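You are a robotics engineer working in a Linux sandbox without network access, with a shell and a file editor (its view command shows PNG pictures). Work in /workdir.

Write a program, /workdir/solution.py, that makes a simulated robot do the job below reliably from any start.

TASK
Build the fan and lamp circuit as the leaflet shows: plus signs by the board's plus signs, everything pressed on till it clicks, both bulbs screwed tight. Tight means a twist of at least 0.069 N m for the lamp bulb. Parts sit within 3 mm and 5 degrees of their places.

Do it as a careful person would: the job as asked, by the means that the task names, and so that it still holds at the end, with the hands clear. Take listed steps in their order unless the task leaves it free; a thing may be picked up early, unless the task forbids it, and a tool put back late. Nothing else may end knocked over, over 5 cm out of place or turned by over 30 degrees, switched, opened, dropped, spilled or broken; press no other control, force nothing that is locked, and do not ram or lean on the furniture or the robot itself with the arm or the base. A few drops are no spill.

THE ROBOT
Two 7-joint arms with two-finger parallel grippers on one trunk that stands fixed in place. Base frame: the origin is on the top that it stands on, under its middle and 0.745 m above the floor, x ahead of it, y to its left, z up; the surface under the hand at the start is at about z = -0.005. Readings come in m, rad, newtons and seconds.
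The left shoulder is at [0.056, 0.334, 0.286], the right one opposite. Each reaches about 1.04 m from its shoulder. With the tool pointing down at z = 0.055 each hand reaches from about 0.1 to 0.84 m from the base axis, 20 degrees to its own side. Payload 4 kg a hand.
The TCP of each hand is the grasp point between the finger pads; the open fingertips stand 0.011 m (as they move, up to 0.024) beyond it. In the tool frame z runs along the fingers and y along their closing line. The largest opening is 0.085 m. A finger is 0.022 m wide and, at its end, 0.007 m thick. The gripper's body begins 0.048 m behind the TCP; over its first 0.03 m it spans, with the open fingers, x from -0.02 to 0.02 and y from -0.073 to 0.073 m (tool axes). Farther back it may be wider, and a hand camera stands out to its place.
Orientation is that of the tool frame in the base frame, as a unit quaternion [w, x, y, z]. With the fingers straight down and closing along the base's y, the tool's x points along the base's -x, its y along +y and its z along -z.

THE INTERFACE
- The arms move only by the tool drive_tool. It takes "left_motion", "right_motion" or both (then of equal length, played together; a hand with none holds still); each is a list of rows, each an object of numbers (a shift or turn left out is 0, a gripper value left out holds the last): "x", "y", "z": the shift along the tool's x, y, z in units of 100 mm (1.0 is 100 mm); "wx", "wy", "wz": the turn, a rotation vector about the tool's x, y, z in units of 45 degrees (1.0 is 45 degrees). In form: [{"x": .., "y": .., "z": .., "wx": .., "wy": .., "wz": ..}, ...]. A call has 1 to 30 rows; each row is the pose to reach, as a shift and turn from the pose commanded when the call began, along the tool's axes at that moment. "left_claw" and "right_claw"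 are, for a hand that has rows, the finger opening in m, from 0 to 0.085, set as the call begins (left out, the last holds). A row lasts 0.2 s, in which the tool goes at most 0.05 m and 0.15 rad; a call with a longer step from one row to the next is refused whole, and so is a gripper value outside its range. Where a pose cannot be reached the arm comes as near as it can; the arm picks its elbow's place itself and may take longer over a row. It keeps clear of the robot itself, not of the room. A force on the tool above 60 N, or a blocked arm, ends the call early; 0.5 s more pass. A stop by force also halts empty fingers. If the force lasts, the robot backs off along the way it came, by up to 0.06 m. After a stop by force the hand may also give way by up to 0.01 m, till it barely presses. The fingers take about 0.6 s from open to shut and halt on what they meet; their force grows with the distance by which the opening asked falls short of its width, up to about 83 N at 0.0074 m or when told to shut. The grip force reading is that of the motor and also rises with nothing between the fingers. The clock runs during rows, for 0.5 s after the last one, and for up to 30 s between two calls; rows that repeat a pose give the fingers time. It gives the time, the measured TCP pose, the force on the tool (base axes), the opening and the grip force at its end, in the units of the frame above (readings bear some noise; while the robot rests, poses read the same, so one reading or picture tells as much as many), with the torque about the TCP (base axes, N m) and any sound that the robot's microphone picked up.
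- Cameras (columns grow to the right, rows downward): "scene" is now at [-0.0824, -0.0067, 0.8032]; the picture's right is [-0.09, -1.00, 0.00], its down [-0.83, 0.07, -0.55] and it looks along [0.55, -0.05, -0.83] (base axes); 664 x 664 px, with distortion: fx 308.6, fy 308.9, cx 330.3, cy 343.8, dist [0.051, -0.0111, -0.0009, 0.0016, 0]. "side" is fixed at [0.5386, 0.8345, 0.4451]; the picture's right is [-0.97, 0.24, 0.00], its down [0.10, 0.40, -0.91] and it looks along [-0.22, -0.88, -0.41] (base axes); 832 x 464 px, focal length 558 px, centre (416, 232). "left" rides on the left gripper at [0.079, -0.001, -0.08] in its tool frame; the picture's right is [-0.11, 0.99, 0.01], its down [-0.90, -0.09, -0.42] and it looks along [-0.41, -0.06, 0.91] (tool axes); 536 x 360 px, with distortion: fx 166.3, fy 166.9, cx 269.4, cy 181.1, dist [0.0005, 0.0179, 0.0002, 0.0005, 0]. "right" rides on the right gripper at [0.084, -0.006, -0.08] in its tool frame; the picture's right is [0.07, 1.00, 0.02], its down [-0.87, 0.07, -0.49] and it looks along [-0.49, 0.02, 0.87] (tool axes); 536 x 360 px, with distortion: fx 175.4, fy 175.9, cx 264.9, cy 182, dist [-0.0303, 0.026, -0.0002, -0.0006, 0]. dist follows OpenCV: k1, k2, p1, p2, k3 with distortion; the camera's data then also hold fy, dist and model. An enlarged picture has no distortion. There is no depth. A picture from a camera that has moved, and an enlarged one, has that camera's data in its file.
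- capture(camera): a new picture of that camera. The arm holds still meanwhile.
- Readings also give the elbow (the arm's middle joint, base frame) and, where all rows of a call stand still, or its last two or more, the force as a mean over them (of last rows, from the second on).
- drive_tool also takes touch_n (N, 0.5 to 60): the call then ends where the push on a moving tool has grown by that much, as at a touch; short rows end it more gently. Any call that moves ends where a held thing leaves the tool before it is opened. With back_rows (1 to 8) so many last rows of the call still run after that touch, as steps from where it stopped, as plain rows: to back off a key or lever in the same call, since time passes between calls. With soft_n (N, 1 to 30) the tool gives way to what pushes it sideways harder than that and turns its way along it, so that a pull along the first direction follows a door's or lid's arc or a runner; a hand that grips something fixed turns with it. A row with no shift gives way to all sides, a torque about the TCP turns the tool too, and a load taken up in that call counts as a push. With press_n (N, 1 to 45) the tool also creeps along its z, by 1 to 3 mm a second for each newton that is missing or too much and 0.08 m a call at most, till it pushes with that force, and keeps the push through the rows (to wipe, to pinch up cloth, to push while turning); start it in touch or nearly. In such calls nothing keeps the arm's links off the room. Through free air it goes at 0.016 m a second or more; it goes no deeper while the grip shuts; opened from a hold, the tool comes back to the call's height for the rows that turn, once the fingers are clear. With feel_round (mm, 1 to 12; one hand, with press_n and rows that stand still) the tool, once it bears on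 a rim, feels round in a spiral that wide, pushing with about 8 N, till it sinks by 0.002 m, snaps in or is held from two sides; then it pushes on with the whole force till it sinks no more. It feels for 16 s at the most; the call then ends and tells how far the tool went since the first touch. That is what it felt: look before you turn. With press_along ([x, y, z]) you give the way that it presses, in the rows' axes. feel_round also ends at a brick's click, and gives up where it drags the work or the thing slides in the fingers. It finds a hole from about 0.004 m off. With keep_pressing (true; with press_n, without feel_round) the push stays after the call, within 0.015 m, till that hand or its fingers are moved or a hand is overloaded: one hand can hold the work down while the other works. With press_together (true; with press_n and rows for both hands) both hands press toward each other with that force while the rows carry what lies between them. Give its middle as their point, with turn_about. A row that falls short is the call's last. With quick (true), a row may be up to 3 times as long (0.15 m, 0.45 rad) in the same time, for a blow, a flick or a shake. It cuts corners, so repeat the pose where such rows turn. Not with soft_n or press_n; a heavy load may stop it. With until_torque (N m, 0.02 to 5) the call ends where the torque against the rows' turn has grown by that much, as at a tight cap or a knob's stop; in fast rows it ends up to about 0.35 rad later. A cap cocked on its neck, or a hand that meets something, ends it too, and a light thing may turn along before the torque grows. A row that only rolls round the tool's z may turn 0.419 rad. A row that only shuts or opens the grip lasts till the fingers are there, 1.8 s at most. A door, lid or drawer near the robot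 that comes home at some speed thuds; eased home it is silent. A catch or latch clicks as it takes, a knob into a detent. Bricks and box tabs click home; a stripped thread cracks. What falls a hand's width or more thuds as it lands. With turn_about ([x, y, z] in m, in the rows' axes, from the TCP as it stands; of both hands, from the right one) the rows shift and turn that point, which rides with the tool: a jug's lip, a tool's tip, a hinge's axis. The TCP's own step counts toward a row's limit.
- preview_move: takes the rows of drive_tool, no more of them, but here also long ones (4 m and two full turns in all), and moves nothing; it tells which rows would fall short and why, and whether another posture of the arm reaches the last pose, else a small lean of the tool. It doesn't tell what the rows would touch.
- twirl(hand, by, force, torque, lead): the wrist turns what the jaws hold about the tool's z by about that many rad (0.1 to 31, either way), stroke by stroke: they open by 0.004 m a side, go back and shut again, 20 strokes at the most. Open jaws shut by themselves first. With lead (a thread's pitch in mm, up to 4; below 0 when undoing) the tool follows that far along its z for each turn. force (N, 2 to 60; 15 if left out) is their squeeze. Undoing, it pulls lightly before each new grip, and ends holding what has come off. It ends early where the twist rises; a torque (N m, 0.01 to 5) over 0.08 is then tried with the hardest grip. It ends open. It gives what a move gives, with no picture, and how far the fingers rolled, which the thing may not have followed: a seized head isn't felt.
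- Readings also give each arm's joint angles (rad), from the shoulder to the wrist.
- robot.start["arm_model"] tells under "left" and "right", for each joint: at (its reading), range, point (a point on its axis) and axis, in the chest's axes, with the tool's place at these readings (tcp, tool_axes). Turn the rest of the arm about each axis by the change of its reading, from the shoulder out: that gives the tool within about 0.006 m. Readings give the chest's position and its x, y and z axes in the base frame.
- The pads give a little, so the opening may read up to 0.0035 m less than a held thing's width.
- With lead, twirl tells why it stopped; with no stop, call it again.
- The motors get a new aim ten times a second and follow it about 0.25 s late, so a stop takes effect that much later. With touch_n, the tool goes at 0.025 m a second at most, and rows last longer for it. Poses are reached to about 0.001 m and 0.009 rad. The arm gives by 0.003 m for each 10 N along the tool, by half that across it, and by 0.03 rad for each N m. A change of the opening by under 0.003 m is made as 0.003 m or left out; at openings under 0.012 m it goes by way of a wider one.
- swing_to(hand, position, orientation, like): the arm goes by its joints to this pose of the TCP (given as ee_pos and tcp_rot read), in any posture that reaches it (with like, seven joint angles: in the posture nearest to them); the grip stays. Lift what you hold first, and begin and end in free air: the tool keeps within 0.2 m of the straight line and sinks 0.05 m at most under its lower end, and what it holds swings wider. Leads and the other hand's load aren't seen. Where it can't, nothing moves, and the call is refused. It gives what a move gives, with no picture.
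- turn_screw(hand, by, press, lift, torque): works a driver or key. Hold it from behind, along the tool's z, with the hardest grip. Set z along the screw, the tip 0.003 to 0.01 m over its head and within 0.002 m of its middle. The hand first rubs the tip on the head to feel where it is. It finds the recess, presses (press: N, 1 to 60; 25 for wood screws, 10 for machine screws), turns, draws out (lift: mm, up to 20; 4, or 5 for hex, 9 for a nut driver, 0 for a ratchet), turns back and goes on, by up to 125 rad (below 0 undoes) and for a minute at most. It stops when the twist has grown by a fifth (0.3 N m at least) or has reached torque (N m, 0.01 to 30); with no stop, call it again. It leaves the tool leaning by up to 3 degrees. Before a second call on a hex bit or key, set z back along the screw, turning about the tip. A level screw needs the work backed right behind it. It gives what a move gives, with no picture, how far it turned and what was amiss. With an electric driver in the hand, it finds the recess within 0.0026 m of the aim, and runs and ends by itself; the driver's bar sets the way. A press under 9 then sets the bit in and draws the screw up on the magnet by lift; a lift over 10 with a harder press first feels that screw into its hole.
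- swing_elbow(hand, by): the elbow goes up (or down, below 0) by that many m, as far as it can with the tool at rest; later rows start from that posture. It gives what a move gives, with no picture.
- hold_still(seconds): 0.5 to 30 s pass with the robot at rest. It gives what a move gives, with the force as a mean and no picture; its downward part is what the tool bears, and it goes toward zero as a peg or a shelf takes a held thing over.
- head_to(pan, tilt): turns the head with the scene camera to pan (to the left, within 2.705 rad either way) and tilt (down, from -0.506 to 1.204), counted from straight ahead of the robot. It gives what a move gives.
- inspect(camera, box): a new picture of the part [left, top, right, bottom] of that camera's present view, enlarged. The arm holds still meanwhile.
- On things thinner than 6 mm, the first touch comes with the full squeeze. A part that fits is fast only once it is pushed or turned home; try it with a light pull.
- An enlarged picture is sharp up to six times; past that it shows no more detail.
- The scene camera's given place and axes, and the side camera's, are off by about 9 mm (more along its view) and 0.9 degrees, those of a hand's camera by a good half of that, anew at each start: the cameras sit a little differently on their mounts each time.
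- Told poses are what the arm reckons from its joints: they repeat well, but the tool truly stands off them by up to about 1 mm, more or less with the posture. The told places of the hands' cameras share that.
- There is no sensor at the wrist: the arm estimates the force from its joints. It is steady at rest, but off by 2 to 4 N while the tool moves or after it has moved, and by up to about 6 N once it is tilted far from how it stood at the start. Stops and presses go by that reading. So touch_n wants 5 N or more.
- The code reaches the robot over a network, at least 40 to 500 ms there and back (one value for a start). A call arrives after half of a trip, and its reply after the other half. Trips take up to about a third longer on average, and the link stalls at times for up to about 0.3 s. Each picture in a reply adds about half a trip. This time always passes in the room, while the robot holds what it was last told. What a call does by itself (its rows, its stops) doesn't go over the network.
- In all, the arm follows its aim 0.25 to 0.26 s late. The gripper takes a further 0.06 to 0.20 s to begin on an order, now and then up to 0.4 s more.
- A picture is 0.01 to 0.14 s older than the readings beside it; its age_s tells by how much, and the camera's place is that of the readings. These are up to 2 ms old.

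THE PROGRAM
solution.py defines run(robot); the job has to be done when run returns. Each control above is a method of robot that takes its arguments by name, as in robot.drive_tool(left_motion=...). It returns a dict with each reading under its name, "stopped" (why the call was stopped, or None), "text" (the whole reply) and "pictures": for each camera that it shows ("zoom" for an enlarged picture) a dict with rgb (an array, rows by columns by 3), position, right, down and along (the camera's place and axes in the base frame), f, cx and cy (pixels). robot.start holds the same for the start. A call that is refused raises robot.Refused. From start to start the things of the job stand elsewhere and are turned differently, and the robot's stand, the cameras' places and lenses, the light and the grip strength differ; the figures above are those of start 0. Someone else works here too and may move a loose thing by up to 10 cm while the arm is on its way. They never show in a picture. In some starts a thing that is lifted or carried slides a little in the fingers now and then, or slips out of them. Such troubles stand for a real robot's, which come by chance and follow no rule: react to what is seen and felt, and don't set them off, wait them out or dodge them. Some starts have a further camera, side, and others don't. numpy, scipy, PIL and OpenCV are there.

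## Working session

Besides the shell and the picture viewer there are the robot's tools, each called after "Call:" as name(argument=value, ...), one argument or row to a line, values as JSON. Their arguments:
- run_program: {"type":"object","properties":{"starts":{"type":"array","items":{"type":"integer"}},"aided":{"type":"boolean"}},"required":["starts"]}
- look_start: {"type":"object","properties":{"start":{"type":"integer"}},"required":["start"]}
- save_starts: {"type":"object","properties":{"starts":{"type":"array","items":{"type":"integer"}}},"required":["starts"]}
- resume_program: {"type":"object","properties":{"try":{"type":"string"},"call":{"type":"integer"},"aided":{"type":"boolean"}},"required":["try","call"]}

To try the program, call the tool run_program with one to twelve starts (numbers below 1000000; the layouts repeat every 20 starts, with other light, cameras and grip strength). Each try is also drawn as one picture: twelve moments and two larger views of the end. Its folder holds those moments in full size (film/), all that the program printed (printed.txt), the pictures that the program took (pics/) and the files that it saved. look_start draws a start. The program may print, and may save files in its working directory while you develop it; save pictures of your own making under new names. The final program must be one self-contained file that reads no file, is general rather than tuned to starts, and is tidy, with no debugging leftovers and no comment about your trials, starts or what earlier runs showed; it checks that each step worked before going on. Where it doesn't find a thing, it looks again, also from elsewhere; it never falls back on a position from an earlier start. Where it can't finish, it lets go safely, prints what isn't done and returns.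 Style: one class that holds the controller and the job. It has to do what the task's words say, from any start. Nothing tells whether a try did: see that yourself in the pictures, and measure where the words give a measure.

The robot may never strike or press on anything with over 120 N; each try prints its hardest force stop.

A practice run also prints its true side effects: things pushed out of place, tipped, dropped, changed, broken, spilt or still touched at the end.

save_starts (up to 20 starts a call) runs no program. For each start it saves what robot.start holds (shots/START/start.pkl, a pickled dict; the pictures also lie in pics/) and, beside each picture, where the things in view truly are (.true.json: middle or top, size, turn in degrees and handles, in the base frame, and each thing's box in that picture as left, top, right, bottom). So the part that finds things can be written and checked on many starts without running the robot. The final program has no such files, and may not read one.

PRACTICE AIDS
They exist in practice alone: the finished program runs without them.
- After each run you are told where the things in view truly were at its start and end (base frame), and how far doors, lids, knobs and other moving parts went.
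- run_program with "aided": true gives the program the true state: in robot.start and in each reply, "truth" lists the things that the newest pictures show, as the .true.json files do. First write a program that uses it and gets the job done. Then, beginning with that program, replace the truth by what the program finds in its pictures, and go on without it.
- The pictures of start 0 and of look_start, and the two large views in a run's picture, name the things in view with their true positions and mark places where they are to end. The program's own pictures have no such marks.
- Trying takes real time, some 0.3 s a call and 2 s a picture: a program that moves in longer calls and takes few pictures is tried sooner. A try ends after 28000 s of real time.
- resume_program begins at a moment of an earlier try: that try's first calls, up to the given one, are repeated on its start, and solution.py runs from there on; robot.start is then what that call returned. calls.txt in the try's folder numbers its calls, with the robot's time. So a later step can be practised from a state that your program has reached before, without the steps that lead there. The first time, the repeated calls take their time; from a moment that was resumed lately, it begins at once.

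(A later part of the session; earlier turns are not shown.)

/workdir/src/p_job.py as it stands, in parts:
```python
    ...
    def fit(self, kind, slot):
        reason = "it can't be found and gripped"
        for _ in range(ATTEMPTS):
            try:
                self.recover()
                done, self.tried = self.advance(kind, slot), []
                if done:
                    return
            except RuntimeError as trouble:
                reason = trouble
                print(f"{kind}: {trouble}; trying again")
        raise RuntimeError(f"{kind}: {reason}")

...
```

Call:
run_program(
  starts=[144,145,146,147,150,159],
  aided=true,
)

```text
start 144: the program ran to its end; ended at 1776 s after 919 calls; force stops 0; side effects: none; picture: runs/025_start144/film.png
truly, at the start (base frame, m): bridge block middle [0.361, -0.346, -0.002], turned -22.0 degrees; bridge block middle [0.321, -0.473, -0.002], turned 97.0 degrees; bridge block middle [0.101, 0.027, -0.002], turned -153.0 degrees; fuse block middle [0.25, 0.217, 0.001], turned 98.0 degrees; diode block middle [0.445, -0.287, 0.001], turned 101.0 degrees; resistor block middle [0.249, 0.129, 0.001], turned -74.0 degrees; resistor block middle [0.292, 0.283, 0.001], turned 105.0 degrees; capacitor block middle [0.612, -0.316, 0.001], turned -37.0 degrees; buzzer block middle [0.155, -0.146, 0.003], turned -140.0 degrees; lamp block middle [0.142, -0.244, 0.003], turned -76.0 degrees; lamp block middle [0.398, 0.099, 0.003], turned -153.0 degrees; motor block middle [0.613, -0.411, 0.001], turned -47.0 degrees; lamp bulb middle [0.519, -0.412, 0.0], turned -115.0 degrees; lamp bulb middle [0.369, 0.199, 0.0], turned -163.0 degrees; fan middle [0.183, -0.486, 0.003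], turned 113.0 degrees; power pack middle [0.151, -0.02, 0.005], turned 9.0 degrees
truly, at the end (base frame, m): bridge block middle [0.423, -0.085, 0.012], turned 95.0 degrees; bridge block middle [0.435, -0.194, 0.013], turned 96.0 degrees; bridge block middle [0.278, -0.157, 0.013], turned -84.0 degrees; fuse block middle [0.417, -0.024, 0.015], turned 96.0 degrees; diode block middle [0.265, -0.041, 0.016], turned -84.0 degrees; resistor block middle [0.315, -0.068, 0.016], turned -84.0 degrees; resistor block middle [0.321, -0.121, 0.016], turned -84.0 degrees; capacitor block middle [0.334, -0.233, 0.021], turned -84.0 degrees; buzzer block middle [0.392, -0.227, 0.018], turned -84.0 degrees; lamp block middle [0.373, -0.061, 0.017], turned -84.0 degrees; lamp block middle [0.379, -0.115, 0.017], turned 96.0 degrees; motor block middle [0.357, -0.176, 0.031], turned -84.0 degrees; lamp bulb middle [0.727, -0.357, 0.001], turned 81.0 degrees; lamp bulb middle [0.379, -0.115, 0.036], turned 136.0 degrees; fan middle [0.351, -0.177, 0.059], turned -173.0 degrees; power pack middle [0.337, 0.001, 0.02], turned -83.0 degrees
Stopped the red bulb can't be found

start 145: the program ran to its end; ended at 3129 s after 1229 calls; force stops 0; side effects: none; picture: runs/025_start145/film.png
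truly, at the start (base frame, m): bridge block middle [0.174, -0.133, 0.005], turned 87.0 degrees; bridge block middle [0.226, 0.035, 0.005], turned -91.0 degrees; bridge block middle [0.461, 0.21, 0.005], turned -144.0 degrees; fuse block middle [0.203, -0.392, 0.007], turned 44.0 degrees; diode block middle [0.286, 0.169, 0.008], turned 148.0 degrees; resistor block middle [0.163, -0.045, 0.008], turned -71.0 degrees; resistor block middle [0.163, -0.322, 0.008], turned -56.0 degrees; capacitor block middle [0.214, -0.221, 0.008], turned -167.0 degrees; buzzer block middle [0.361, -0.43, 0.01], turned -143.0 degrees; lamp block middle [0.309, 0.072, 0.009], turned 146.0 degrees; lamp block middle [0.428, -0.579, 0.009], turned 11.0 degrees; motor block middle [0.505, -0.215, 0.008], turned 101.0 degrees; lamp bulb middle [0.293, -0.37, 0.007], turned -43.0 degrees; lamp bulb middle [0.433, 0.095, 0.007], turned -122.0 degrees; fan middle [0.313, -0.538, 0.009], turned 176.0 degrees; power pack middle [0.538, 0.012, 0.012], turned -24.0 degrees
truly, at the end (base frame, m): bridge block middle [0.445, -0.147, 0.019], turned 89.0 degrees; bridge block middle [0.444, -0.257, 0.019], turned -91.0 degrees; bridge block middle [0.291, -0.201, 0.019], turned 89.0 degrees; fuse block middle [0.701, 0.113, 0.007], turned 1.0 degrees; diode block middle [0.292, -0.084, 0.022], turned -91.0 degrees; resistor block middle [0.339, -0.117, 0.022], turned -91.0 degrees; resistor block middle [0.339, -0.171, 0.022], turned -91.0 degrees; capacitor block middle [0.337, -0.284, 0.027], turned 89.0 degrees; buzzer block middle [0.396, -0.285, 0.024], turned -91.0 degrees; lamp block middle [0.398, -0.118, 0.024], turned 89.0 degrees; lamp block middle [0.397, -0.172, 0.024], turned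 89.0 degrees; motor block middle [0.367, -0.23, 0.037], turned 89.0 degrees; lamp bulb middle [0.398, -0.118, 0.043], turned 39.0 degrees; lamp bulb middle [0.397, -0.172, 0.043], turned -56.0 degrees; fan middle [0.362, -0.227, 0.065], turned 149.0 degrees; power pack middle [0.674, 0.074, 0.012], turned -129.0 degrees
Stopped fuse: there is no way to grip it
Stopped power pack: stopped in row 2 (left hand): the force

start 146: the program ran to its end; ended at 1853 s after 771 calls; force stops 0; side effects: none; picture: runs/025_start146/film.png
truly, at the start (base frame, m): bridge block middle [0.346, -0.311, 0.0], turned 119.0 degrees; bridge block middle [0.259, -0.271, 0.0], turned 133.0 degrees; bridge block middle [0.282, -0.372, 0.0], turned -29.0 degrees; fuse block middle [0.511, -0.428, 0.002], turned 113.0 degrees; diode block middle [0.181, 0.261, 0.003], turned 91.0 degrees; resistor block middle [-0.011, 0.231, 0.003], turned -164.0 degrees; resistor block middle [0.445, 0.325, 0.003], turned -122.0 degrees; capacitor block middle [0.326, 0.29, 0.003], turned 108.0 degrees; buzzer block middle [-0.051, -0.226, 0.005], turned -86.0 degrees; lamp block middle [0.082, -0.201, 0.004], turned 170.0 degrees; lamp block middle [0.451, 0.442, 0.004], turned -3.0 degrees; motor block middle [0.538, 0.302, 0.003], turned 122.0 degrees; lamp bulb middle [0.379, -0.201, 0.002], turned 160.0 degrees; lamp bulb middle [0.34, 0.362, 0.002], turned -140.0 degrees; fan middle [0.069, -0.117, 0.004], turned -98.0 degrees; power pack middle [0.343, 0.198, 0.007], turned 54.0 degrees
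truly, at the end (base frame, m): bridge block middle [0.366, -0.084, 0.014], turned 84.0 degrees; bridge block middle [0.377, 0.024, 0.014], turned -95.0 degrees; bridge block middle [0.221, -0.016, 0.014], turned 84.0 degrees; fuse block middle [0.382, 0.084, 0.017], turned -96.0 degrees; diode block middle [0.232, 0.099, 0.017], turned -96.0 degrees; resistor block middle [0.27, 0.009, 0.017], turned 84.0 degrees; resistor block middle [0.276, 0.063, 0.017], turned -96.0 degrees; capacitor block middle [0.259, -0.101, 0.022], turned -96.0 degrees; buzzer block middle [0.316, -0.107, 0.019], turned -96.0 degrees; lamp block middle [0.333, 0.057, 0.018], turned -96.0 degrees; lamp block middle [0.328, 0.004, 0.018], turned 84.0 degrees; motor block middle [0.293, -0.051, 0.032], turned 84.0 degrees; lamp bulb middle [0.333, 0.057, 0.037], turned 157.0 degrees; lamp bulb middle [0.328, 0.004, 0.037], turned 69.0 degrees; fan middle [0.29, -0.055, 0.059], turned -126.0 degrees; power pack middle [0.311, 0.125, 0.021], turned -96.0 degrees

start 147: the program ran to its end; ended at 2007 s after 895 calls; force stops 0; side effects: none; picture: runs/025_start147/film.png
truly, at the start (base frame, m): bridge block middle [0.124, 0.215, 0.004], turned 83.0 degrees; bridge block middle [0.249, 0.124, 0.004], turned -105.0 degrees; bridge block middle [0.442, 0.232, 0.004], turned 108.0 degrees; fuse block middle [0.357, 0.282, 0.006], turned -78.0 degrees; diode block middle [0.36, -0.295, 0.007], turned -58.0 degrees; resistor block middle [0.221, 0.223, 0.007], turned -20.0 degrees; resistor block middle [0.22, -0.065, 0.007], turned -83.0 degrees; capacitor block middle [0.113, -0.075, 0.007], turned 113.0 degrees; buzzer block middle [0.239, 0.315, 0.009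], turned 139.0 degrees; lamp block middle [0.283, -0.247, 0.008], turned -61.0 degrees; lamp block middle [0.469, -0.235, 0.008], turned -144.0 degrees; motor block middle [0.473, 0.431, 0.007], turned -163.0 degrees; lamp bulb middle [0.266, -0.15, 0.006], turned -61.0 degrees; lamp bulb middle [0.53, 0.318, 0.006], turned 69.0 degrees; fan middle [0.457, -0.334, 0.008], turned 44.0 degrees; power pack middle [0.147, -0.303, 0.011], turned 29.0 degrees
truly, at the end (base frame, m): bridge block middle [0.299, -0.015, 0.017], turned 91.0 degrees; bridge block middle [0.446, -0.062, 0.017], turned 92.0 degrees; bridge block middle [0.443, 0.042, 0.017], turned 92.0 degrees; fuse block middle [0.44, 0.101, 0.02], turned -88.0 degrees; diode block middle [0.295, 0.096, 0.02], turned -88.0 degrees; resistor block middle [0.343, 0.015, 0.02], turned -88.0 degrees; resistor block middle [0.341, 0.067, 0.02], turned -88.0 degrees; capacitor block middle [0.347, -0.092, 0.025], turned 92.0 degrees; buzzer block middle [0.402, -0.09, 0.022], turned 92.0 degrees; lamp block middle [0.396, 0.069, 0.022], turned -88.0 degrees; lamp block middle [0.398, 0.017, 0.022], turned -88.0 degrees; motor block middle [0.372, -0.039, 0.035], turned -88.0 degrees; lamp bulb middle [0.396, 0.069, 0.04], turned -34.0 degrees; lamp bulb middle [0.398, 0.017, 0.04], turned 35.0 degrees; fan middle [0.372, -0.034, 0.061], turned 92.0 degrees; power pack middle [0.366, 0.131, 0.024], turned -88.0 degrees

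start 150: the program ran to its end; ended at 1761 s after 711 calls; force stops 0; side effects: none; picture: runs/025_start150/film.png
truly, at the start (base frame, m): bridge block middle [0.544, 0.297, 0.004], turned 179.0 degrees; bridge block middle [0.352, -0.292, 0.004], turned 44.0 degrees; bridge block middle [0.442, -0.338, 0.004], turned 106.0 degrees; fuse block middle [0.198, 0.214, 0.006], turned 180.0 degrees; diode block middle [0.438, -0.444, 0.007], turned 1.0 degrees; resistor block middle [0.223, -0.072, 0.007], turned -84.0 degrees; resistor block middle [0.467, -0.515, 0.007], turned -65.0 degrees; capacitor block middle [0.294, -0.277, 0.007], turned -72.0 degrees; buzzer block middle [0.277, -0.398, 0.009], turned -108.0 degrees; lamp block middle [0.378, 0.202, 0.008], turned 126.0 degrees; lamp block middle [0.167, 0.163, 0.008], turned -59.0 degrees; motor block middle [0.251, 0.163, 0.007], turned -52.0 degrees; lamp bulb middle [0.509, -0.333, 0.006], turned 144.0 degrees; lamp bulb middle [0.436, 0.302, 0.006], turned 162.0 degrees; fan middle [0.527, -0.27, 0.008], turned 14.0 degrees; power pack middle [0.322, 0.305, 0.011], turned 3.0 degrees
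truly, at the end (base frame, m): bridge block middle [0.303, -0.119, 0.018], turned 94.0 degrees; bridge block middle [0.454, -0.05, 0.018], turned 95.0 degrees; bridge block middle [0.463, -0.161, 0.018], turned 95.0 degrees; fuse block middle [0.449, 0.013, 0.021], turned 95.0 degrees; diode block middle [0.293, 0.0, 0.021], turned -85.0 degrees; resistor block middle [0.344, -0.029, 0.021], turned -85.0 degrees; resistor block middle [0.348, -0.084, 0.021], turned -85.0 degrees; capacitor block middle [0.358, -0.199, 0.026], turned 95.0 degrees; buzzer block middle [0.417, -0.194, 0.023], turned -85.0 degrees; lamp block middle [0.403, -0.024, 0.023], turned 95.0 degrees; lamp block middle [0.408, -0.079, 0.023], turned -85.0 degrees; motor block middle [0.383, -0.141, 0.037], turned 94.0 degrees; lamp bulb middle [0.403, -0.024, 0.042], turned -138.0 degrees; lamp bulb middle [0.408, -0.079, 0.042], turned 81.0 degrees; fan middle [0.388, -0.138, 0.065], turned 32.0 degrees; power pack middle [0.368, 0.041, 0.026], turned -85.0 degrees

start 159: the program ran to its end; ended at 2201 s after 1046 calls; force stops 0; side effects: none; picture: runs/025_start159/film.png
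truly, at the start (base frame, m): bridge block middle [0.19, 0.11, -0.001], turned -101.0 degrees; bridge block middle [0.504, 0.108, -0.001], turned 98.0 degrees; bridge block middle [0.163, -0.228, -0.001], turned 56.0 degrees; fuse block middle [0.193, 0.009, 0.001], turned 120.0 degrees; diode block middle [0.312, -0.215, 0.001], turned -83.0 degrees; resistor block middle [0.625, -0.294, 0.001], turned 158.0 degrees; resistor block middle [0.207, 0.189, 0.001], turned -29.0 degrees; capacitor block middle [0.482, 0.209, 0.001], turned -83.0 degrees; buzzer block middle [0.481, 0.001, 0.003], turned 86.0 degrees; lamp block middle [0.486, 0.367, 0.003], turned -79.0 degrees; lamp block middle [0.215, -0.168, 0.003], turned 97.0 degrees; motor block middle [0.221, -0.238, 0.001], turned 57.0 degrees; lamp bulb middle [0.521, -0.354, 0.001], turned 138.0 degrees; lamp bulb middle [0.273, 0.276, 0.0], turned -101.0 degrees; fan middle [0.26, 0.15, 0.003], turned -97.0 degrees; power pack middle [0.417, -0.32, 0.005], turned 68.0 degrees
truly, at the end (base frame, m): bridge block middle [0.284, -0.047, 0.012], turned -94.0 degrees; bridge block middle [0.431, -0.006, 0.012], turned 86.0 degrees; bridge block middle [0.423, -0.108, 0.012], turned 86.0 degrees; fuse block middle [0.435, 0.052, 0.014], turned 86.0 degrees; diode block middle [0.292, 0.062, 0.015], turned -94.0 degrees; resistor block middle [0.33, -0.022, 0.015], turned 86.0 degrees; resistor block middle [0.334, 0.029, 0.015], turned -95.0 degrees; capacitor block middle [0.323, -0.127, 0.019], turned 86.0 degrees; buzzer block middle [0.377, -0.131, 0.017], turned 86.0 degrees; lamp block middle [0.388, 0.025, 0.016], turned -94.0 degrees; lamp block middle [0.385, -0.026, 0.016], turned 86.0 degrees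; motor block middle [0.353, -0.078, 0.029], turned 86.0 degrees; lamp bulb middle [0.388, 0.025, 0.034], turned -67.0 degrees; lamp bulb middle [0.385, -0.026, 0.034], turned -74.0 degrees; fan middle [0.39, 0.165, 0.003], turned -60.0 degrees; power pack middle [0.366, 0.089, 0.019], turned -94.0 degrees
Stopped the fan can't be found
```

```bash
cd /workdir && for d in runs/025_*; do echo "== $d"; grep -E "PRINT|FOUND|review True|leant|pop|Error" $d/log.txt | sed -E 's/; trying again//; s/array//g; s/ +/ /g; s/PRINT //; s/; the commanded pose.*//' | cut -c1-170; done
```

```text
== runs/025_start144
resistor: DROPPED at [0.27 0.24 0.15]
 FOUND [('resistor', ([ 0.253, 0.243, -0.001]), ([0., 0., 1.]), '0.75', (([-0.001, 0.001, -0.001]), 0))]
buzzer: DROPPED at [ 0.2 -0.18 0.13]
 FOUND [('buzzer', ([ 0.201, -0.177, -0.001]), ([0., 0., 1.]), '0.82', (([ 0.001, 0. , -0.001]), 0))]
capacitor: DROPPED at [ 0.59 -0.33 0.14]
 FOUND [('capacitor', ([ 0.642, -0.296, 0.002]), ([0., 1., 0.]), '0.69', (([ 0.001, 0. , -0.001]), 90))]
green lamp: DROPPED at [ 0.38 -0.11 0.15]
 FOUND [('green lamp', ([ 0.308, -0.094, 0.018]), ([ 0.01, 0.81, -0.58]), '0.60', (([ 0., 0., -0.]), 127))]
red bulb: DROPPED at [ 0.59 -0.43 0.15]
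 FOUND []
 FOUND []
Stopped the red bulb can't be found
green bulb: DROPPED at [0.34 0.18 0.13]
 FOUND [('green bulb', ([0.321, 0.171, 0.011]), ([0., 0., 1.]), '0.55', (([ 0.001, 0. , -0.001]), 0))]
fan: stopped (right hand): the held thing left the tool
 FOUND [('fan', ([ 0.213, -0.485, 0.004]), ([0., 0., 1.]), '0.78', (([-0.008, 0.005, -0.001]), 0))]
== runs/025_start145
bridge: stopped in row 6 (left hand): the held thing left the tool
 FOUND [('bridge', ([0.507, 0.215, 0.005]), ([0., 0., 1.]), '0.83', (([ 0.001, -0. , -0. ]), 0))]
bridge: DROPPED at [0.45 0.07 0.17]
 FOUND [('bridge', ([0.438, 0.054, 0.005]), ([0., 0., 1.]), '0.87', (([ 0., 0., -0.]), 0))]
 review True ('green bulb', ([0.412, 0.187, 0.006]))
diode: stopped in row 3 (right hand): the held thing left the tool
 FOUND [('diode', ([ 0.206, -0.091, 0.005]), ([0., 0., 1.]), '0.68', (([-0., 0., 0.]), 0))]
fuse: DROPPED at [ 0.42 -0.13 0.16]
 FOUND [('fuse', ([ 0.391, -0.143, 0.022]), ([0. , 1. , 0.02]), '0.52', (([ 0.001, 0.001, -0. ]), 90))]
fuse: stopped (left hand): the held thing left the tool
 FOUND []
 FOUND []
 review True ('fuse', ([0.685, 0.082, 0.009]))
fuse: there is no way to grip it
 FOUND [('fuse', ([0.685, 0.082, 0.009]), ([-0. , 0.42, -0.91]), '0.79', (([0., 0., 0.]), 153))]
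fuse: there is no way to grip it
 FOUND [('fuse', ([0.685, 0.082, 0.01 ]), ([ 0.01, 0.42, -0.91]), '0.79', (([ 0., -0., -0.]), 153))]
fuse: there is no way to grip it
 FOUND [('fuse', ([0.685, 0.082, 0.009]), ([ 0.01, -0.43, -0.9 ]), '0.78', (([-0., 0., 0.]), 153))]
fuse: there is no way to grip it
 FOUND [('fuse', ([0.685, 0.082, 0.009]), ([-0. , 0.43, -0.9 ]), '0.79', (([0., 0., 0.]), 153))]
fuse: there is no way to grip it
 FOUND [('fuse', ([0.685, 0.082, 0.009]), ([ 0. , 0.42, -0.91]), '0.78', (([0., 0., 0.]), 153))]
fuse: there is no way to grip it
 FOUND [('fuse', ([0.685, 0.082, 0.009]), ([-0. , 0.42, -0.91]), '0.79', (([0., 0., 0.]), 153))]
fuse: there is no way to grip it
 FOUND [('fuse', ([0.685, 0.082, 0.009]), ([-0. , 0.42, -0.91]), '0.79', (([ 0. , -0. , 0.001]), 153))]
fuse: there is no way to grip it
 FOUND [('fuse', ([0.685, 0.082, 0.009]), ([-0. , 0.43, -0.9 ]), '0.79', (([ 0. , -0. , 0.001]), 153))]
fuse: there is no way to grip it
 FOUND [('fuse', ([0.685, 0.082, 0.009]), ([-0. , 0.43, -0.9 ]), '0.79', (([ 0. , -0. , 0.001]), 153))]
fuse: there is no way to grip it
 FOUND [('fuse', ([0.685, 0.082, 0.009]), ([-0. , 0.42, -0.91]), '0.79', (([ 0., -0., 0.]), 153))]
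fuse: there is no way to grip it
 FOUND [('fuse', ([0.685, 0.082, 0.009]), ([-0. , 0.43, -0.9 ]), '0.78', (([-0. , 0. , 0.001]), 153))]
fuse: there is no way to grip it
Stopped fuse: there is no way to grip it
resistor: stopped (left hand): the held thing left the tool
 FOUND [('resistor', ([ 0.314, -0.154, 0.022]), ([0.02, 1. , 0.02]), '0.63', (([ 0. , 0. , -0.001]), 90))]
green lamp: DROPPED at [ 0.46 -0.51 0.15]
 FOUND [('green lamp', ([ 0.511, -0.463, 0.005]), ([0., 0., 1.]), '0.74', (([ 0., -0., -0.]), 0))]
red bulb: DROPPED at [ 0.22 -0.41 0.13]
 FOUND [('red bulb', ([ 0.064, -0.513, 0.006]), ([ 0. , 0.99, -0.14]), '0.41', (([-0.001, 0.001, -0. ]), 99))]
green bulb: DROPPED at [0.6 0.06 0.31]
 FOUND [('green bulb', ([0.532, 0.28 , 0.017]), ([0., 0., 1.]), '0.46', (([ 0.001, -0. , 0. ]), 0))]
fan: DROPPED at [ 0.39 -0.35 0.18]
 FOUND [('fan', ([ 0.388, -0.349, 0.01 ]), ([0., 0., 1.]), '0.82', (([-0.006, -0.008, -0.001]), 0))]
power pack: DROPPED at [ 0.48 -0.01 0.18]
 FOUND []
 FOUND []
 review True ('power pack', ([0.674, 0.074, 0.012])) fuse
power pack: stopped in row 2 (left hand): the force on the tool changed by as much as was asked
power pack: there is no way to grip it
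 FOUND [('power pack', ([0.673, 0.074, 0.012]), ([ 0., 0., -1.]), '0.87', (([ 0.001, 0. , -0. ]), 180))]
power pack: stopped in row 2 (right hand): the force on the tool changed by as much as was asked
power pack: stopped in row 2 (right hand): the force on the tool changed by as much as was asked
power pack: stopped in row 2 (left hand): the force on the tool changed by as much as was asked
power pack: stopped in row 2 (left hand): the force on the tool changed by as much as was asked
power pack: there is no way to grip it
 FOUND [('power pack', ([0.673, 0.074, 0.012]), ([ 0., 0., -1.]), '0.86', (([ 0.001, 0. , -0. ]), 180))]
power pack: stopped in row 2 (right hand): the force on the tool changed by as much as was asked
power pack: there is no way to grip it
 FOUND [('power pack', ([0.674, 0.073, 0.012]), ([ 0., 0., -1.]), '0.87', (([-0. , 0.001, -0. ]), 180))]
power pack: stopped in row 2 (right hand): the force on the tool changed by as much as was asked
power pack: stopped in row 2 (left hand): the force on the tool changed by as much as was asked
Stopped power pack: stopped in row 2 (left hand): the force on the tool changed by as much as was asked
== runs/025_start146
fuse: DROPPED at [ 0.49 -0.33 0.25]
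 FOUND [('fuse', ([ 0.435, -0.345, 0.001]), ([0., 0., 1.]), '0.74', (([ 0.003, -0.001, -0.002]), 0))]
capacitor: DROPPED at [0.41 0.31 0.28]
 FOUND []
 FOUND []
 review True ('capacitor', ([0.613, 0.49 , 0.004]))
green lamp: DROPPED at [0.42 0.2 0.17]
 FOUND [('green lamp', ([0.391, 0.265, 0.004]), ([0., 1., 0.]), '0.64', (([-0. , 0. , -0.001]), 90))]
power pack: DROPPED at [0.36 0.24 0.16]
 FOUND [('power pack', ([0.355, 0.232, 0.008]), ([0., 0., 1.]), '0.89', (([ 0.001, 0.003, -0.001]), 0))]
== runs/025_start147
bridge: DROPPED at [0.23 0.09 0.16]
 FOUND [('bridge', ([0.234, 0.07 , 0.007]), ([0., 1., 0.]), '0.88', (([0.001, 0.001, 0. ]), 90))]
bridge: stopped (right hand): the held thing left the tool
 FOUND [('bridge', ([0.192, 0.083, 0.007]), ([0., 1., 0.]), '0.91', (([ 0. , -0.001, 0. ]), 90))]
bridge: DROPPED at [0.19 0.17 0.15]
 FOUND [('bridge', ([0.199, 0.175, 0.019]), ([1., 0., 0.]), '0.87', (([ 0.001, -0. , -0. ]), 90))]
 #397 t=746.4 swing R dq=0.002 p=[0.4021,-0.0899,0.0339] F=[-1.4,-2.1,1.4] w=0.0207 g=30.6 | heard: pop
buzzer: it has come loose again
 #408 t=765.9 drive R d=[0.0,-0.2,-98.0] n=5 p=[0.4009,-0.0902,0.1358] F=[-0.3,-1.2,-1.7] w=0.0213 g=30.6 | heard: pop
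green lamp: DROPPED at [ 0.46 -0.11 0.14]
 FOUND [('green lamp', ([ 0.456, -0.111, 0.017]), ([-0.01, 0. , 1. ]), '0.67', (([-0. , 0. , 0.001]), 0))]
motor: DROPPED at [0.56 0.22 0.26]
 FOUND []
 FOUND []
 review True ('motor', ([0.199, 0.199, 0.007]))
red bulb: DROPPED at [ 0.2 -0.15 0.13]
 FOUND [('red bulb', ([ 0.118, -0.032, 0.015]), ([0., 0., 1.]), '0.59', (([ 0., 0., -0.]), 0))]
green bulb: DROPPED at [0.48 0.34 0.18]
 FOUND [('green bulb', ([0.663, 0.39 , 0.006]), ([ 0. , 0.99, -0.14]), '0.65', (([ 0.001, 0. , -0. ]), 100))]
power pack: DROPPED at [ 0.24 -0.28 0.17]
 FOUND [('power pack', ([ 0.222, -0.184, 0.011]), ([ 0., 0., -1.]), '0.64', None)]
== runs/025_start150
fuse: it no longer lies as it did
 FOUND [('fuse', ([0.223, 0.263, 0.003]), ([0., 0., 1.]), '0.76', (([ 0., -0., 0.]), 0))]
resistor: DROPPED at [ 0.5 -0.39 0.16]
 FOUND [('resistor', ([ 0.557, -0.371, 0.003]), ([0., 0., 1.]), '0.71', (([-0. , -0. , 0.001]), 0))]
motor: DROPPED at [0.25 0.16 0.16]
 FOUND [('motor', ([0.19 , 0.004, 0.006]), ([0., 1., 0.]), '0.65', (([-0. , 0. , 0.001]), 90))]
motor: stopped (right hand): the held thing left the tool
 FOUND [('motor', ([0.185, 0.01 , 0.006]), ([0., 1., 0.]), '0.77', (([-0. , -0. , 0.001]), 90))]
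 #571 t=1219.7 swing R dq=2.501 p=[0.5546,-0.4117,0.1307] F=[0.1,1.1,-1.2] w=0.022 g=61.9 STOP stopped (right hand): the arm was blocked (upper arm on something outside) 
red bulb: stopped (right hand): the arm was blocked (upper arm on something outside)
 #572 t=1223.7 swing R dq=0.058 p=[0.5367,-0.3934,0.131] F=[-0.2,0.8,-0.8] w=0.022 g=62.9 | the right upper arm leant on something, up to 9 N
== runs/025_start159
fuse: DROPPED at [0.41 0.04 0.14]
 FOUND [('fuse', ([0.376, 0.071, 0.016]), ([-0.01, 0.44, -0.9 ]), '0.60', (([ 0. , 0. , -0.001]), 153))]
resistor: DROPPED at [ 0.59 -0.3 0.14]
 FOUND [('resistor', ([ 0.615, -0.308, 0.003]), ([ 0. , 0.55, -0.84]), '0.85', (([ 0.001, -0.001, -0. ]), 150))]
resistor: there is no way to grip it
 FOUND [('resistor', ([ 0.616, -0.308, 0.002]), ([-0.01, 0.53, -0.85]), '0.81', (([ 0.001, -0.001, 0. ]), 150))]
resistor: there is no way to grip it
 FOUND [('resistor', ([ 0.616, -0.308, 0.002]), ([-0.01, 0.53, -0.85]), '0.81', (([ 0.001, -0.001, 0.001]), 150))]
buzzer: DROPPED at [ 0.45 -0.04 0.14]
 FOUND [('buzzer', ([ 0.503, -0.056, 0.009]), ([ 0., 0., -1.]), '0.75', (([ 0.001, -0. , -0.001]), 180))]
buzzer: there is no clear path
red lamp: DROPPED at [0.46 0.15 0.14]
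 FOUND [('red lamp', ([ 0.461, 0.148, -0.002]), ([0., 0., 1.]), '0.90', (([-0. , -0. , 0.001]), 0))]
red bulb: DROPPED at [ 0.52 -0.4 0.13]
 FOUND [('red bulb', ([ 0.511, -0.493, 0.003]), ([-0.99, 0.04, 0.13]), '0.71', (([ 0.001, -0.002, -0.002]), 92))]
fan: DROPPED at [ 0.35 -0.01 0.18]
 FOUND []
 FOUND []
Stopped the fan can't be found
power pack: the arm falls short
power pack: the arm falls short
```

```bash
cd /workdir && ls && wc -l src/*.py && ls runs | tail -30
```

```text
chk.py
dv.py
ed.py
endst.py
fake.py
held.py
lb
lg
lib.py
mont.py
pics
pv.py
runs
shots
solution.py
src
src_020
src_022
st.py
start0
t1.py
t10.py
t11.py
t12.py
t12b.py
t13.py
t14.py
t15.py
t16.py
t17.py
t18.py
t19.py
t2.py
t20.py
t21.py
t22.py
t23.py
t24.py
t25.py
t26.py
t3.py
t30.py
t31.py
t32.py
t33.py
t4.py
t5.py
t6.py
t7.py
t8.py
t9.py
tmp
x1.py
x10.py
x11.py
x2.py
x3.py
x4.py
x5.py
x6.py
x8.py
x9.py
xlib.py
xm.py
   278 src/a_geometry.py
   260 src/b_board.py
   119 src/c_room.py
   183 src/d_parts.py
   229 src/e_match.py
    76 src/f_grasp.py
   311 src/m_control.py
   181 src/n_survey.py
   145 src/o_plan.py
   209 src/p_job.py
   135 src/z_dev.py
  2126 total
019_start120
020_start121
020_start122
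020_start123
020_start124
020_start125
020_start126
020_start127
020_start128
020_start129
020_start130
021_start123
022_start131
022_start132
022_start133
022_start134
022_start135
022_start136
022_start137
022_start138
022_start139
022_start140
023_start138
024_start135
025_start144
025_start145
025_start146
025_start147
025_start150
025_start159
```

```bash
cd /workdir && cat src/m_control.py
```

```text
# ---------------------------------------------------------------- the controller and the job


class CircuitBuilder:
    """Moves the arms, looks, and builds the circuit. A step that fails raises RuntimeError."""

    def __init__(self, robot):
        self.robot, self.state = robot, robot.start
        self.arms = {hand: make_arm(robot.start["arm_model"][hand], robot.start["chest position"])
                     for hand in HANDS}
        self.lenses = {hand: robot.capture(camera=hand)["pictures"][hand] for hand in HANDS}
        self.told_mounts = {hand: inv(self.tool(hand)) @ camera_pose(self.lenses[hand]) for hand in HANDS}
        self.mounts = dict(self.told_mounts)
        self.room = Record(table=0.0, walls=[], leaflet=None, boxes=[], studs=None, bare=None, clutter=None)
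        self.board = None
        self.palettes = {hand: None for hand in HANDS}
        self.overviews, self.sights = [], []
        self.parts, self.to_do = [], list(STEPS)
        self.last_seen, self.known_ways = {}, {}
        self.sounds, self.tried, self.mishaps = set(), [], []
        self.held = {hand: None for hand in HANDS}
        self.aims = {hand: self.tool(hand) for hand in HANDS}
        self.random = np.random.default_rng(0)

    # ------------------------------------------------------------ readings

    def call(self, control, **arguments):
        """Runs a control that moves the robot, and keeps its readings."""
        try:
            self.state = getattr(self.robot, control)(**arguments)
        except self.robot.Refused as refusal:
            raise RuntimeError(f"{control} was refused: {refusal}") from None
        for line in self.state["text"].splitlines():
            if line.startswith("heard:"):
                self.sounds.update(re.findall("[a-z]+", line))
        return self.state

    def tool(self, hand):
        rotation = Rotation.from_quat(np.roll(self.state[f"{hand}_tcp_rot"], -1))
        return pose_of(rotation.as_matrix(), self.state[f"{hand}_ee_pos"])

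    def angles(self, hand):
        return np.array(self.state[f"{hand}_joint angles"])

    def opening(self, hand):
        return self.state[f"{hand}_grip_width"]

    def force(self, hand):
        return np.array(self.state[f"{hand}_wrist_force"])

    # ------------------------------------------------------------ clearances

    def hand_balls(self, hand, opening=None):
        """The gripper in its tool frame; as it is now, with its load, unless an opening is given."""
        balls = gripper_balls(self.opening(hand) if opening is None else opening, self.mounts[hand][:3, 3])
        held = self.held[hand]
        if opening is None and held:
            shape = held.part.shape
            balls = np.vstack([balls, np.c_[apply(held.pose, shape.middles), norm(shape.halves, axis=1)]])
        return balls

    def arm_balls(self, hand, angles, opening=None):
        """Arm and gripper in the base frame, for one or several postures."""
        places, _, tools = forward(self.arms[hand], angles)
        balls = self.hand_balls(hand, opening)
        points = np.concatenate([arm_points(places, tools), carried(tools, balls)], 1)
        return np.c_[points.reshape(-1, 3), np.tile(np.r_[ARM_RADII, balls[:, 3]], len(tools))]

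    def trunk_balls(self):
        return np.vstack([MAST] + [arm.column for arm in self.arms.values()])

    def hand_gap(self, hand, tools, opening=None):
        """The gripper's clearance from the room and the trunk at tool poses."""
        balls = self.hand_balls(hand, opening)
        points = carried(tools, balls)
        return (np.minimum(room_gap(self.room, points), ball_gap(points, self.trunk_balls())) - balls[:, 3]).min(1)

    def arm_gap(self, hand, angles):
        """The arm's clearance from the room, the trunk and its own hand in postures."""
        places, _, tools = forward(self.arms[hand], angles)
        points = arm_points(places, tools)
        gaps = np.minimum(room_gap(self.room, points), points[..., 2] - self.room.table - 0.03)
        gaps = np.minimum(gaps, ball_gap(points, np.vstack([MAST, self.arms[OTHER[hand]].column])))
        gaps[:, -4:] = np.minimum(gaps[:, -4:], ball_gap(points[:, -4:], self.arms[hand].column))
        return (gaps - ARM_RADII).min(1)

    def travel_gap(self, hand, angles, other=None):
        """Clearance of arm and hand from everything, the things on the table and other balls too."""
        balls = self.hand_balls(hand)
        tools = forward(self.arms[hand], angles)[2]
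        height = (carried(tools, balls)[..., 2] - balls[:, 3]).min(1) - self.room.table - LOW_THINGS
        gaps = np.min([self.arm_gap(hand, angles), self.hand_gap(hand, tools) - 0.015, height], 0)
        if other is not None:
            own = self.arm_balls(hand, angles)
            gaps = np.minimum(gaps, (ball_gap(own[:, :3], other) - own[:, 3]).reshape(len(tools), -1).min(1) - 0.015)
        return gaps

    def ways_through(self, hand, tools):
        """The costs and the joint angles of all clear ways to pass through tool poses."""
        arm = self.arms[hand]
        chain = [postures(arm, tools[0])]
        if not len(chain[0]) or not in_reach(arm, np.array(tools)).all():
            return np.zeros(0), np.zeros((0, len(tools), 7))
        costs = np.zeros(len(chain[0]))
        for tool in tools[1:]:
            angles, missed = converge(arm, chain[-1], tool, 4)
            costs += np.where(missed < MM, np.abs(angles - chain[-1]).max(1) ** 2, np.inf)
            chain.append(angles)
        for angles in chain:
            gap, play = self.arm_gap(hand, angles), limit_room(arm, angles).min(1)
            costs += np.where((gap > 0.015) & (play > 0.03), 0, np.inf)
            costs += 4 * shortfall(gap, 0.08) + 2 * shortfall(play, 0.3) + shortfall(np.abs(angles[:, 5]), 0.25)
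        return costs[np.isfinite(costs)], np.stack(chain, 1)[np.isfinite(costs)]

    def best_posture(self, hand, tools, near):
        """The cost and the joint angles of the best way to pass through tool poses; else None."""
        costs, chains = self.ways_through(hand, tools)
        costs = costs + swing_cost(chains[:, 0], near)
        return (costs.min(), chains[costs.argmin()]) if len(costs) else None

    # ------------------------------------------------------------ moving

    def find_path(self, hand, goal, other):
        """Postures that lead to a goal on clear, straight lines in joint space; else None."""
        arm, start = self.arms[hand], self.angles(hand)
        end_gaps = self.travel_gap(hand, [start, goal], other)

        def clear(angles):
            margin = np.min([gap - 3 * MM + 0.03 * np.abs(angles - end).max(1)
                             for gap, end in zip(end_gaps, (start, goal))], 0)
            return self.travel_gap(hand, angles, other) >= np.minimum(margin, min(0.025, end_gaps.max() - 3 * MM))

        def joins(one, other):
            return clear(joint_line(one, other)).all()

        if joins(start, goal):
            return [start, goal]
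        ends, nodes = forward(arm, [start, goal])[2][:, :3, 3], [start, goal]
        for share, rise in product(np.linspace(0, 1, 5), (0.05, 0.15)):
            angles = start + share * (goal - start)
            tool = pose_of(forward(arm, angles)[2][0, :3, :3], [1 - share, share] @ ends + rise * Z)
            nodes.append(converge(arm, angles, tool, 4)[0][0])
        for spread in (0.6, 0.9, 1.2, 1.2, 1.2):
            scatter = np.linspace(0.1, spread, 150)[:, None] * self.random.normal(size=(150, 7))
            extra = start + np.clip(self.random.uniform(-0.2, 1.2, (150, 1)), 0, 1) * (goal - start) + scatter
            extra = np.clip(extra, arm.limits[:, 0] + 0.1, arm.limits[:, 1] - 0.1)
            tools = forward(arm, extra)[2]
            nodes += list(extra[clear(extra) & in_reach(arm, tools) & (tools[:, 2, 2] < 0)][:45])
            path = shortest_path(np.array(nodes), lambda one, other: limit_room(arm, other).min() > 0.02 and joins(one, other))
            if path:
                return path
        return None

    def swing_tool(self, hand, tool, like):
        """One swing to a tool pose; tells whether the robot took it."""
        quaternion = np.roll(Rotation.from_matrix(tool[:3, :3]).as_quat(), 1)
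        try:
            reply = self.call("swing_to", hand=hand, position=tool[:3, 3].tolist(), orientation=quaternion.tolist(),
                              like=like.tolist())
        except RuntimeError:
            return False
        self.aims[hand] = self.tool(hand) if reply["stopped"] else tool
        if reply["stopped"]:
            raise RuntimeError(reply["stopped"])
        return True

    def swing(self, hand, goal):
        """Follows a straight line in joint space, in pieces that keep the tool near a straight line."""
        line = joint_line(self.angles(hand), goal)
        tools = forward(self.arms[hand], line)[2]
        done = 0
        while done < len(line) - 1:
            end = max(end for end in range(done + 1, len(line)) if nearly_straight(tools[done:end + 1, :3, 3]))
            while not self.swing_tool(hand, tools[end], line[end]):
                if end == done + 1:
                    raise RuntimeError("the arm can't swing that way")
                end = (done + end + 1) // 2
            done = end

    def travel(self, hand, goal, later=()):
        """Takes an arm to a posture; the other arm first makes way for this and for later postures."""
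        idle = OTHER[hand]
        path = self.find_path(hand, goal, None)
        if path is None:
            raise RuntimeError("there is no clear path")
        swept = self.arm_balls(hand, np.vstack([joint_line(*ends, 0.25) for ends in zip(path, path[1:])] + [*later]))
        if balls_apart(self.arm_balls(idle, self.angles(idle)), swept) < 0.07:
            self.make_way(idle, swept)
            other = self.arm_balls(idle, self.angles(idle))
            path = self.find_path(hand, goal, other)
            if path is None or balls_apart(self.arm_balls(hand, [goal, *later]), other) < 0.015:
                raise RuntimeError("the other arm is in the way")
        for angles in path[1:]:
            self.swing(hand, angles)

    def make_way(self, hand, swept):
        """Parks an arm well away from some balls."""
        arm, options = self.arms[hand], []
        outward, other = np.sign(arm.shoulder[1]), self.arm_balls(OTHER[hand], self.angles(OTHER[hand]))
        for bearing, (distance, height) in product(np.arange(-45, 91, 15) * DEG * outward, PARKING):
            tool = shift(arm.shoulder * [1, 1, 0]) @ turn(bearing * Z) @ shift([distance, 0, height]) @ DOWN
            for roll in (0, -outward * np.pi / 2):
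                rolled = turn_about(tool, roll * Z)
                found = self.best_posture(hand, [rolled], self.angles(hand))
                if found and self.travel_gap(hand, found[1], other)[0] > 0.015:
                    apart = balls_apart(self.arm_balls(hand, found[1]), swept)
                    options.append((found[0] + 2 * height + 20 * shortfall(apart, 0.2), found[1][0]))
        for _, goal in sorted(options, key=first)[:5]:
            path = self.find_path(hand, goal, other)
            if path:
                for angles in path[1:]:
                    self.swing(hand, angles)
                return

    def drive(self, hand, step, stride=0.03, rest=0, opening=None, **options):
        """Moves the tool straight by a pose given in its own frame, then rests for some rows."""
        way, twist = step[:3, 3], rotation_vector(step)
        count = int(np.clip(np.ceil(max(norm(way) / stride, norm(twist) / 0.12)), 1, 30 - rest))
        shares = np.minimum(np.arange(1, count + rest + 1) / count, 1)
        rows = shares[:, None] * np.r_[way / 0.1, twist / (45 * DEG)]
        options[f"{hand}_motion"] = [dict(zip(("x", "y", "z", "wx", "wy", "wz"), row)) for row in rows.tolist()]
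        if opening is not None:
            options[f"{hand}_claw"] = float(np.clip(opening, 0, WIDEST))
        reply = self.call("drive_tool", **options)
        self.aims[hand] = self.tool(hand) if reply["stopped"] else self.aims[hand] @ step
        return reply

    def reach(self, hand, target, **options):
        """Moves the tool straight to a pose through free air."""
        reply = self.drive(hand, inv(self.aims[hand]) @ target, **options)
        if reply["stopped"]:
            raise RuntimeError(reply["stopped"])
        if norm((self.tool(hand) - target)[:3, 3]) > 4 * MM:
            raise RuntimeError("the arm falls short")

    def slide(self, hand, way, **options):
        """Shifts the tool along base axes."""
        return self.drive(hand, shift(way @ self.tool(hand)[:3, :3]), **options)

    def press_down(self, hand, force, **options):
        """Pushes straight down with a force. Afterwards the arm aims at where it stands, so that no strain is left."""
        along = (-self.tool(hand)[2, :3]).tolist()
        reply = self.drive(hand, np.eye(4), rest=10, press_n=force, press_along=along, **options)
        if not (reply["stopped"] or self.swing_tool(hand, self.tool(hand), self.angles(hand))):
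            self.drive(hand, np.eye(4), rest=10, press_n=2, press_along=along)
        self.aims[hand] = self.tool(hand)

    def set_fingers(self, hand, opening):
        return self.drive(hand, np.eye(4), opening=opening)

    # ------------------------------------------------------------ looking

    def picture(self, hand, box):
        """An undistorted picture of part of a hand camera's view, with the robot masked out."""
        shot = self.robot.inspect(camera=hand, box=[int(round(edge)) for edge in box])["pictures"]["zoom"]
        tool = camera_pose(shot) @ inv(self.told_mounts[hand])
        view = Record(hand=hand, tool=tool, pose=tool @ self.mounts[hand], rgb=np.asarray(shot["rgb"]), f=shot["f"],
                      centre=np.array([shot["cx"], shot["cy"]]), hidden=np.zeros(shot["rgb"].shape[:2], np.uint8),
                      palette=self.palettes[hand])
        arms = [self.arm_balls(side, self.angles(side), self.opening(side)) for side in HANDS]
        balls = np.vstack([self.trunk_balls(), *arms])
        paint_balls(view.hidden, view, balls[norm(balls[:, :3] - view.pose[:3, 3], axis=1) > 1.3 * balls[:, 3]])
        return view

    def look(self, hand, points):
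        """The closest picture that shows some base-frame points."""
        lens = self.lenses[hand]
        size = np.array(lens["rgb"].shape[1::-1])
        local = apply(inv(self.tool(hand) @ self.mounts[hand]), points)
        flat = np.clip(local[:, :2] / np.maximum(local[:, 2:], MM), -2, 2)
        square = (flat**2).sum(1, keepdims=True)
        near, far = lens.get("dist", (0, 0))[:2]
        pixels = flat * (1 + near * square + far * square**2) * lens["f"] + [lens["cx"], lens["cy"]]
        pixels = np.clip(pixels, 0, size)
        half = size / 2 * np.clip((np.ptp(pixels, axis=0) / size).max(), 1 / 6, 1)
        middle = np.clip((pixels.min(0) + pixels.max(0)) / 2, half, size - half)
        return self.picture(hand, [*(middle - half), *(middle + half)])

    def look_wide(self, hand):
        return self.picture(hand, [0, 0, *self.lenses[hand]["rgb"].shape[1::-1]])

    def aim(self, hands, eyes, target, side=(0, 0, 0)):
        """Points a camera at a target from one of some places, earlier ones first; gives its hand.

        The camera is to stand out from the gripper toward the given side, if that can be done.
        """
        options = []
        for hand, (rank, eye) in product(hands, enumerate(eyes)):
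            way = unit(target - eye)
            facing = shift(eye) @ turn(unit(np.cross(way, Z)) * np.arccos(-way[2])) @ DOWN
            tools = np.array([facing @ turn(roll * Z) @ turn(-ABOVE_FINGERS * X) @ inv(self.mounts[hand])
                              for roll in np.arange(0, 360, 30) * DEG])
            for tool in tools[self.hand_gap(hand, tools) > 0.03]:
                found = self.best_posture(hand, [tool], self.angles(hand))
                if found and self.travel_gap(hand, found[1])[0] > 0.015:
                    options.append((found[0] + 0.3 * rank + 2 * tool[2, 2] - 3 * tool[:3, 0] @ side, hand, found[1][0]))
        for _, hand, angles in sorted(options, key=first)[:3]:
            if self.find_path(hand, angles, None):
                self.travel(hand, angles)
                return hand
        return None

    def go_home(self, hand, roll=0.0):
        """Raises a hand over its side of the table, with the elbow above the shoulder."""
        arm = self.arms[hand]
        tool = shift([0.31, 0.6 * arm.shoulder[1], 0.37]) @ turn(-np.sign(arm.shoulder[1]) * roll * Z) @ DOWN
        angles = postures(arm, tool)
        off = norm((forward(arm, angles)[0][:, 3] - arm.shoulder)[:, :2], axis=1)
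        self.travel(hand, angles[(30 * off + (np.abs(angles - self.angles(hand)) * JOINT_WEIGHTS).sum(1)).argmin()])
```

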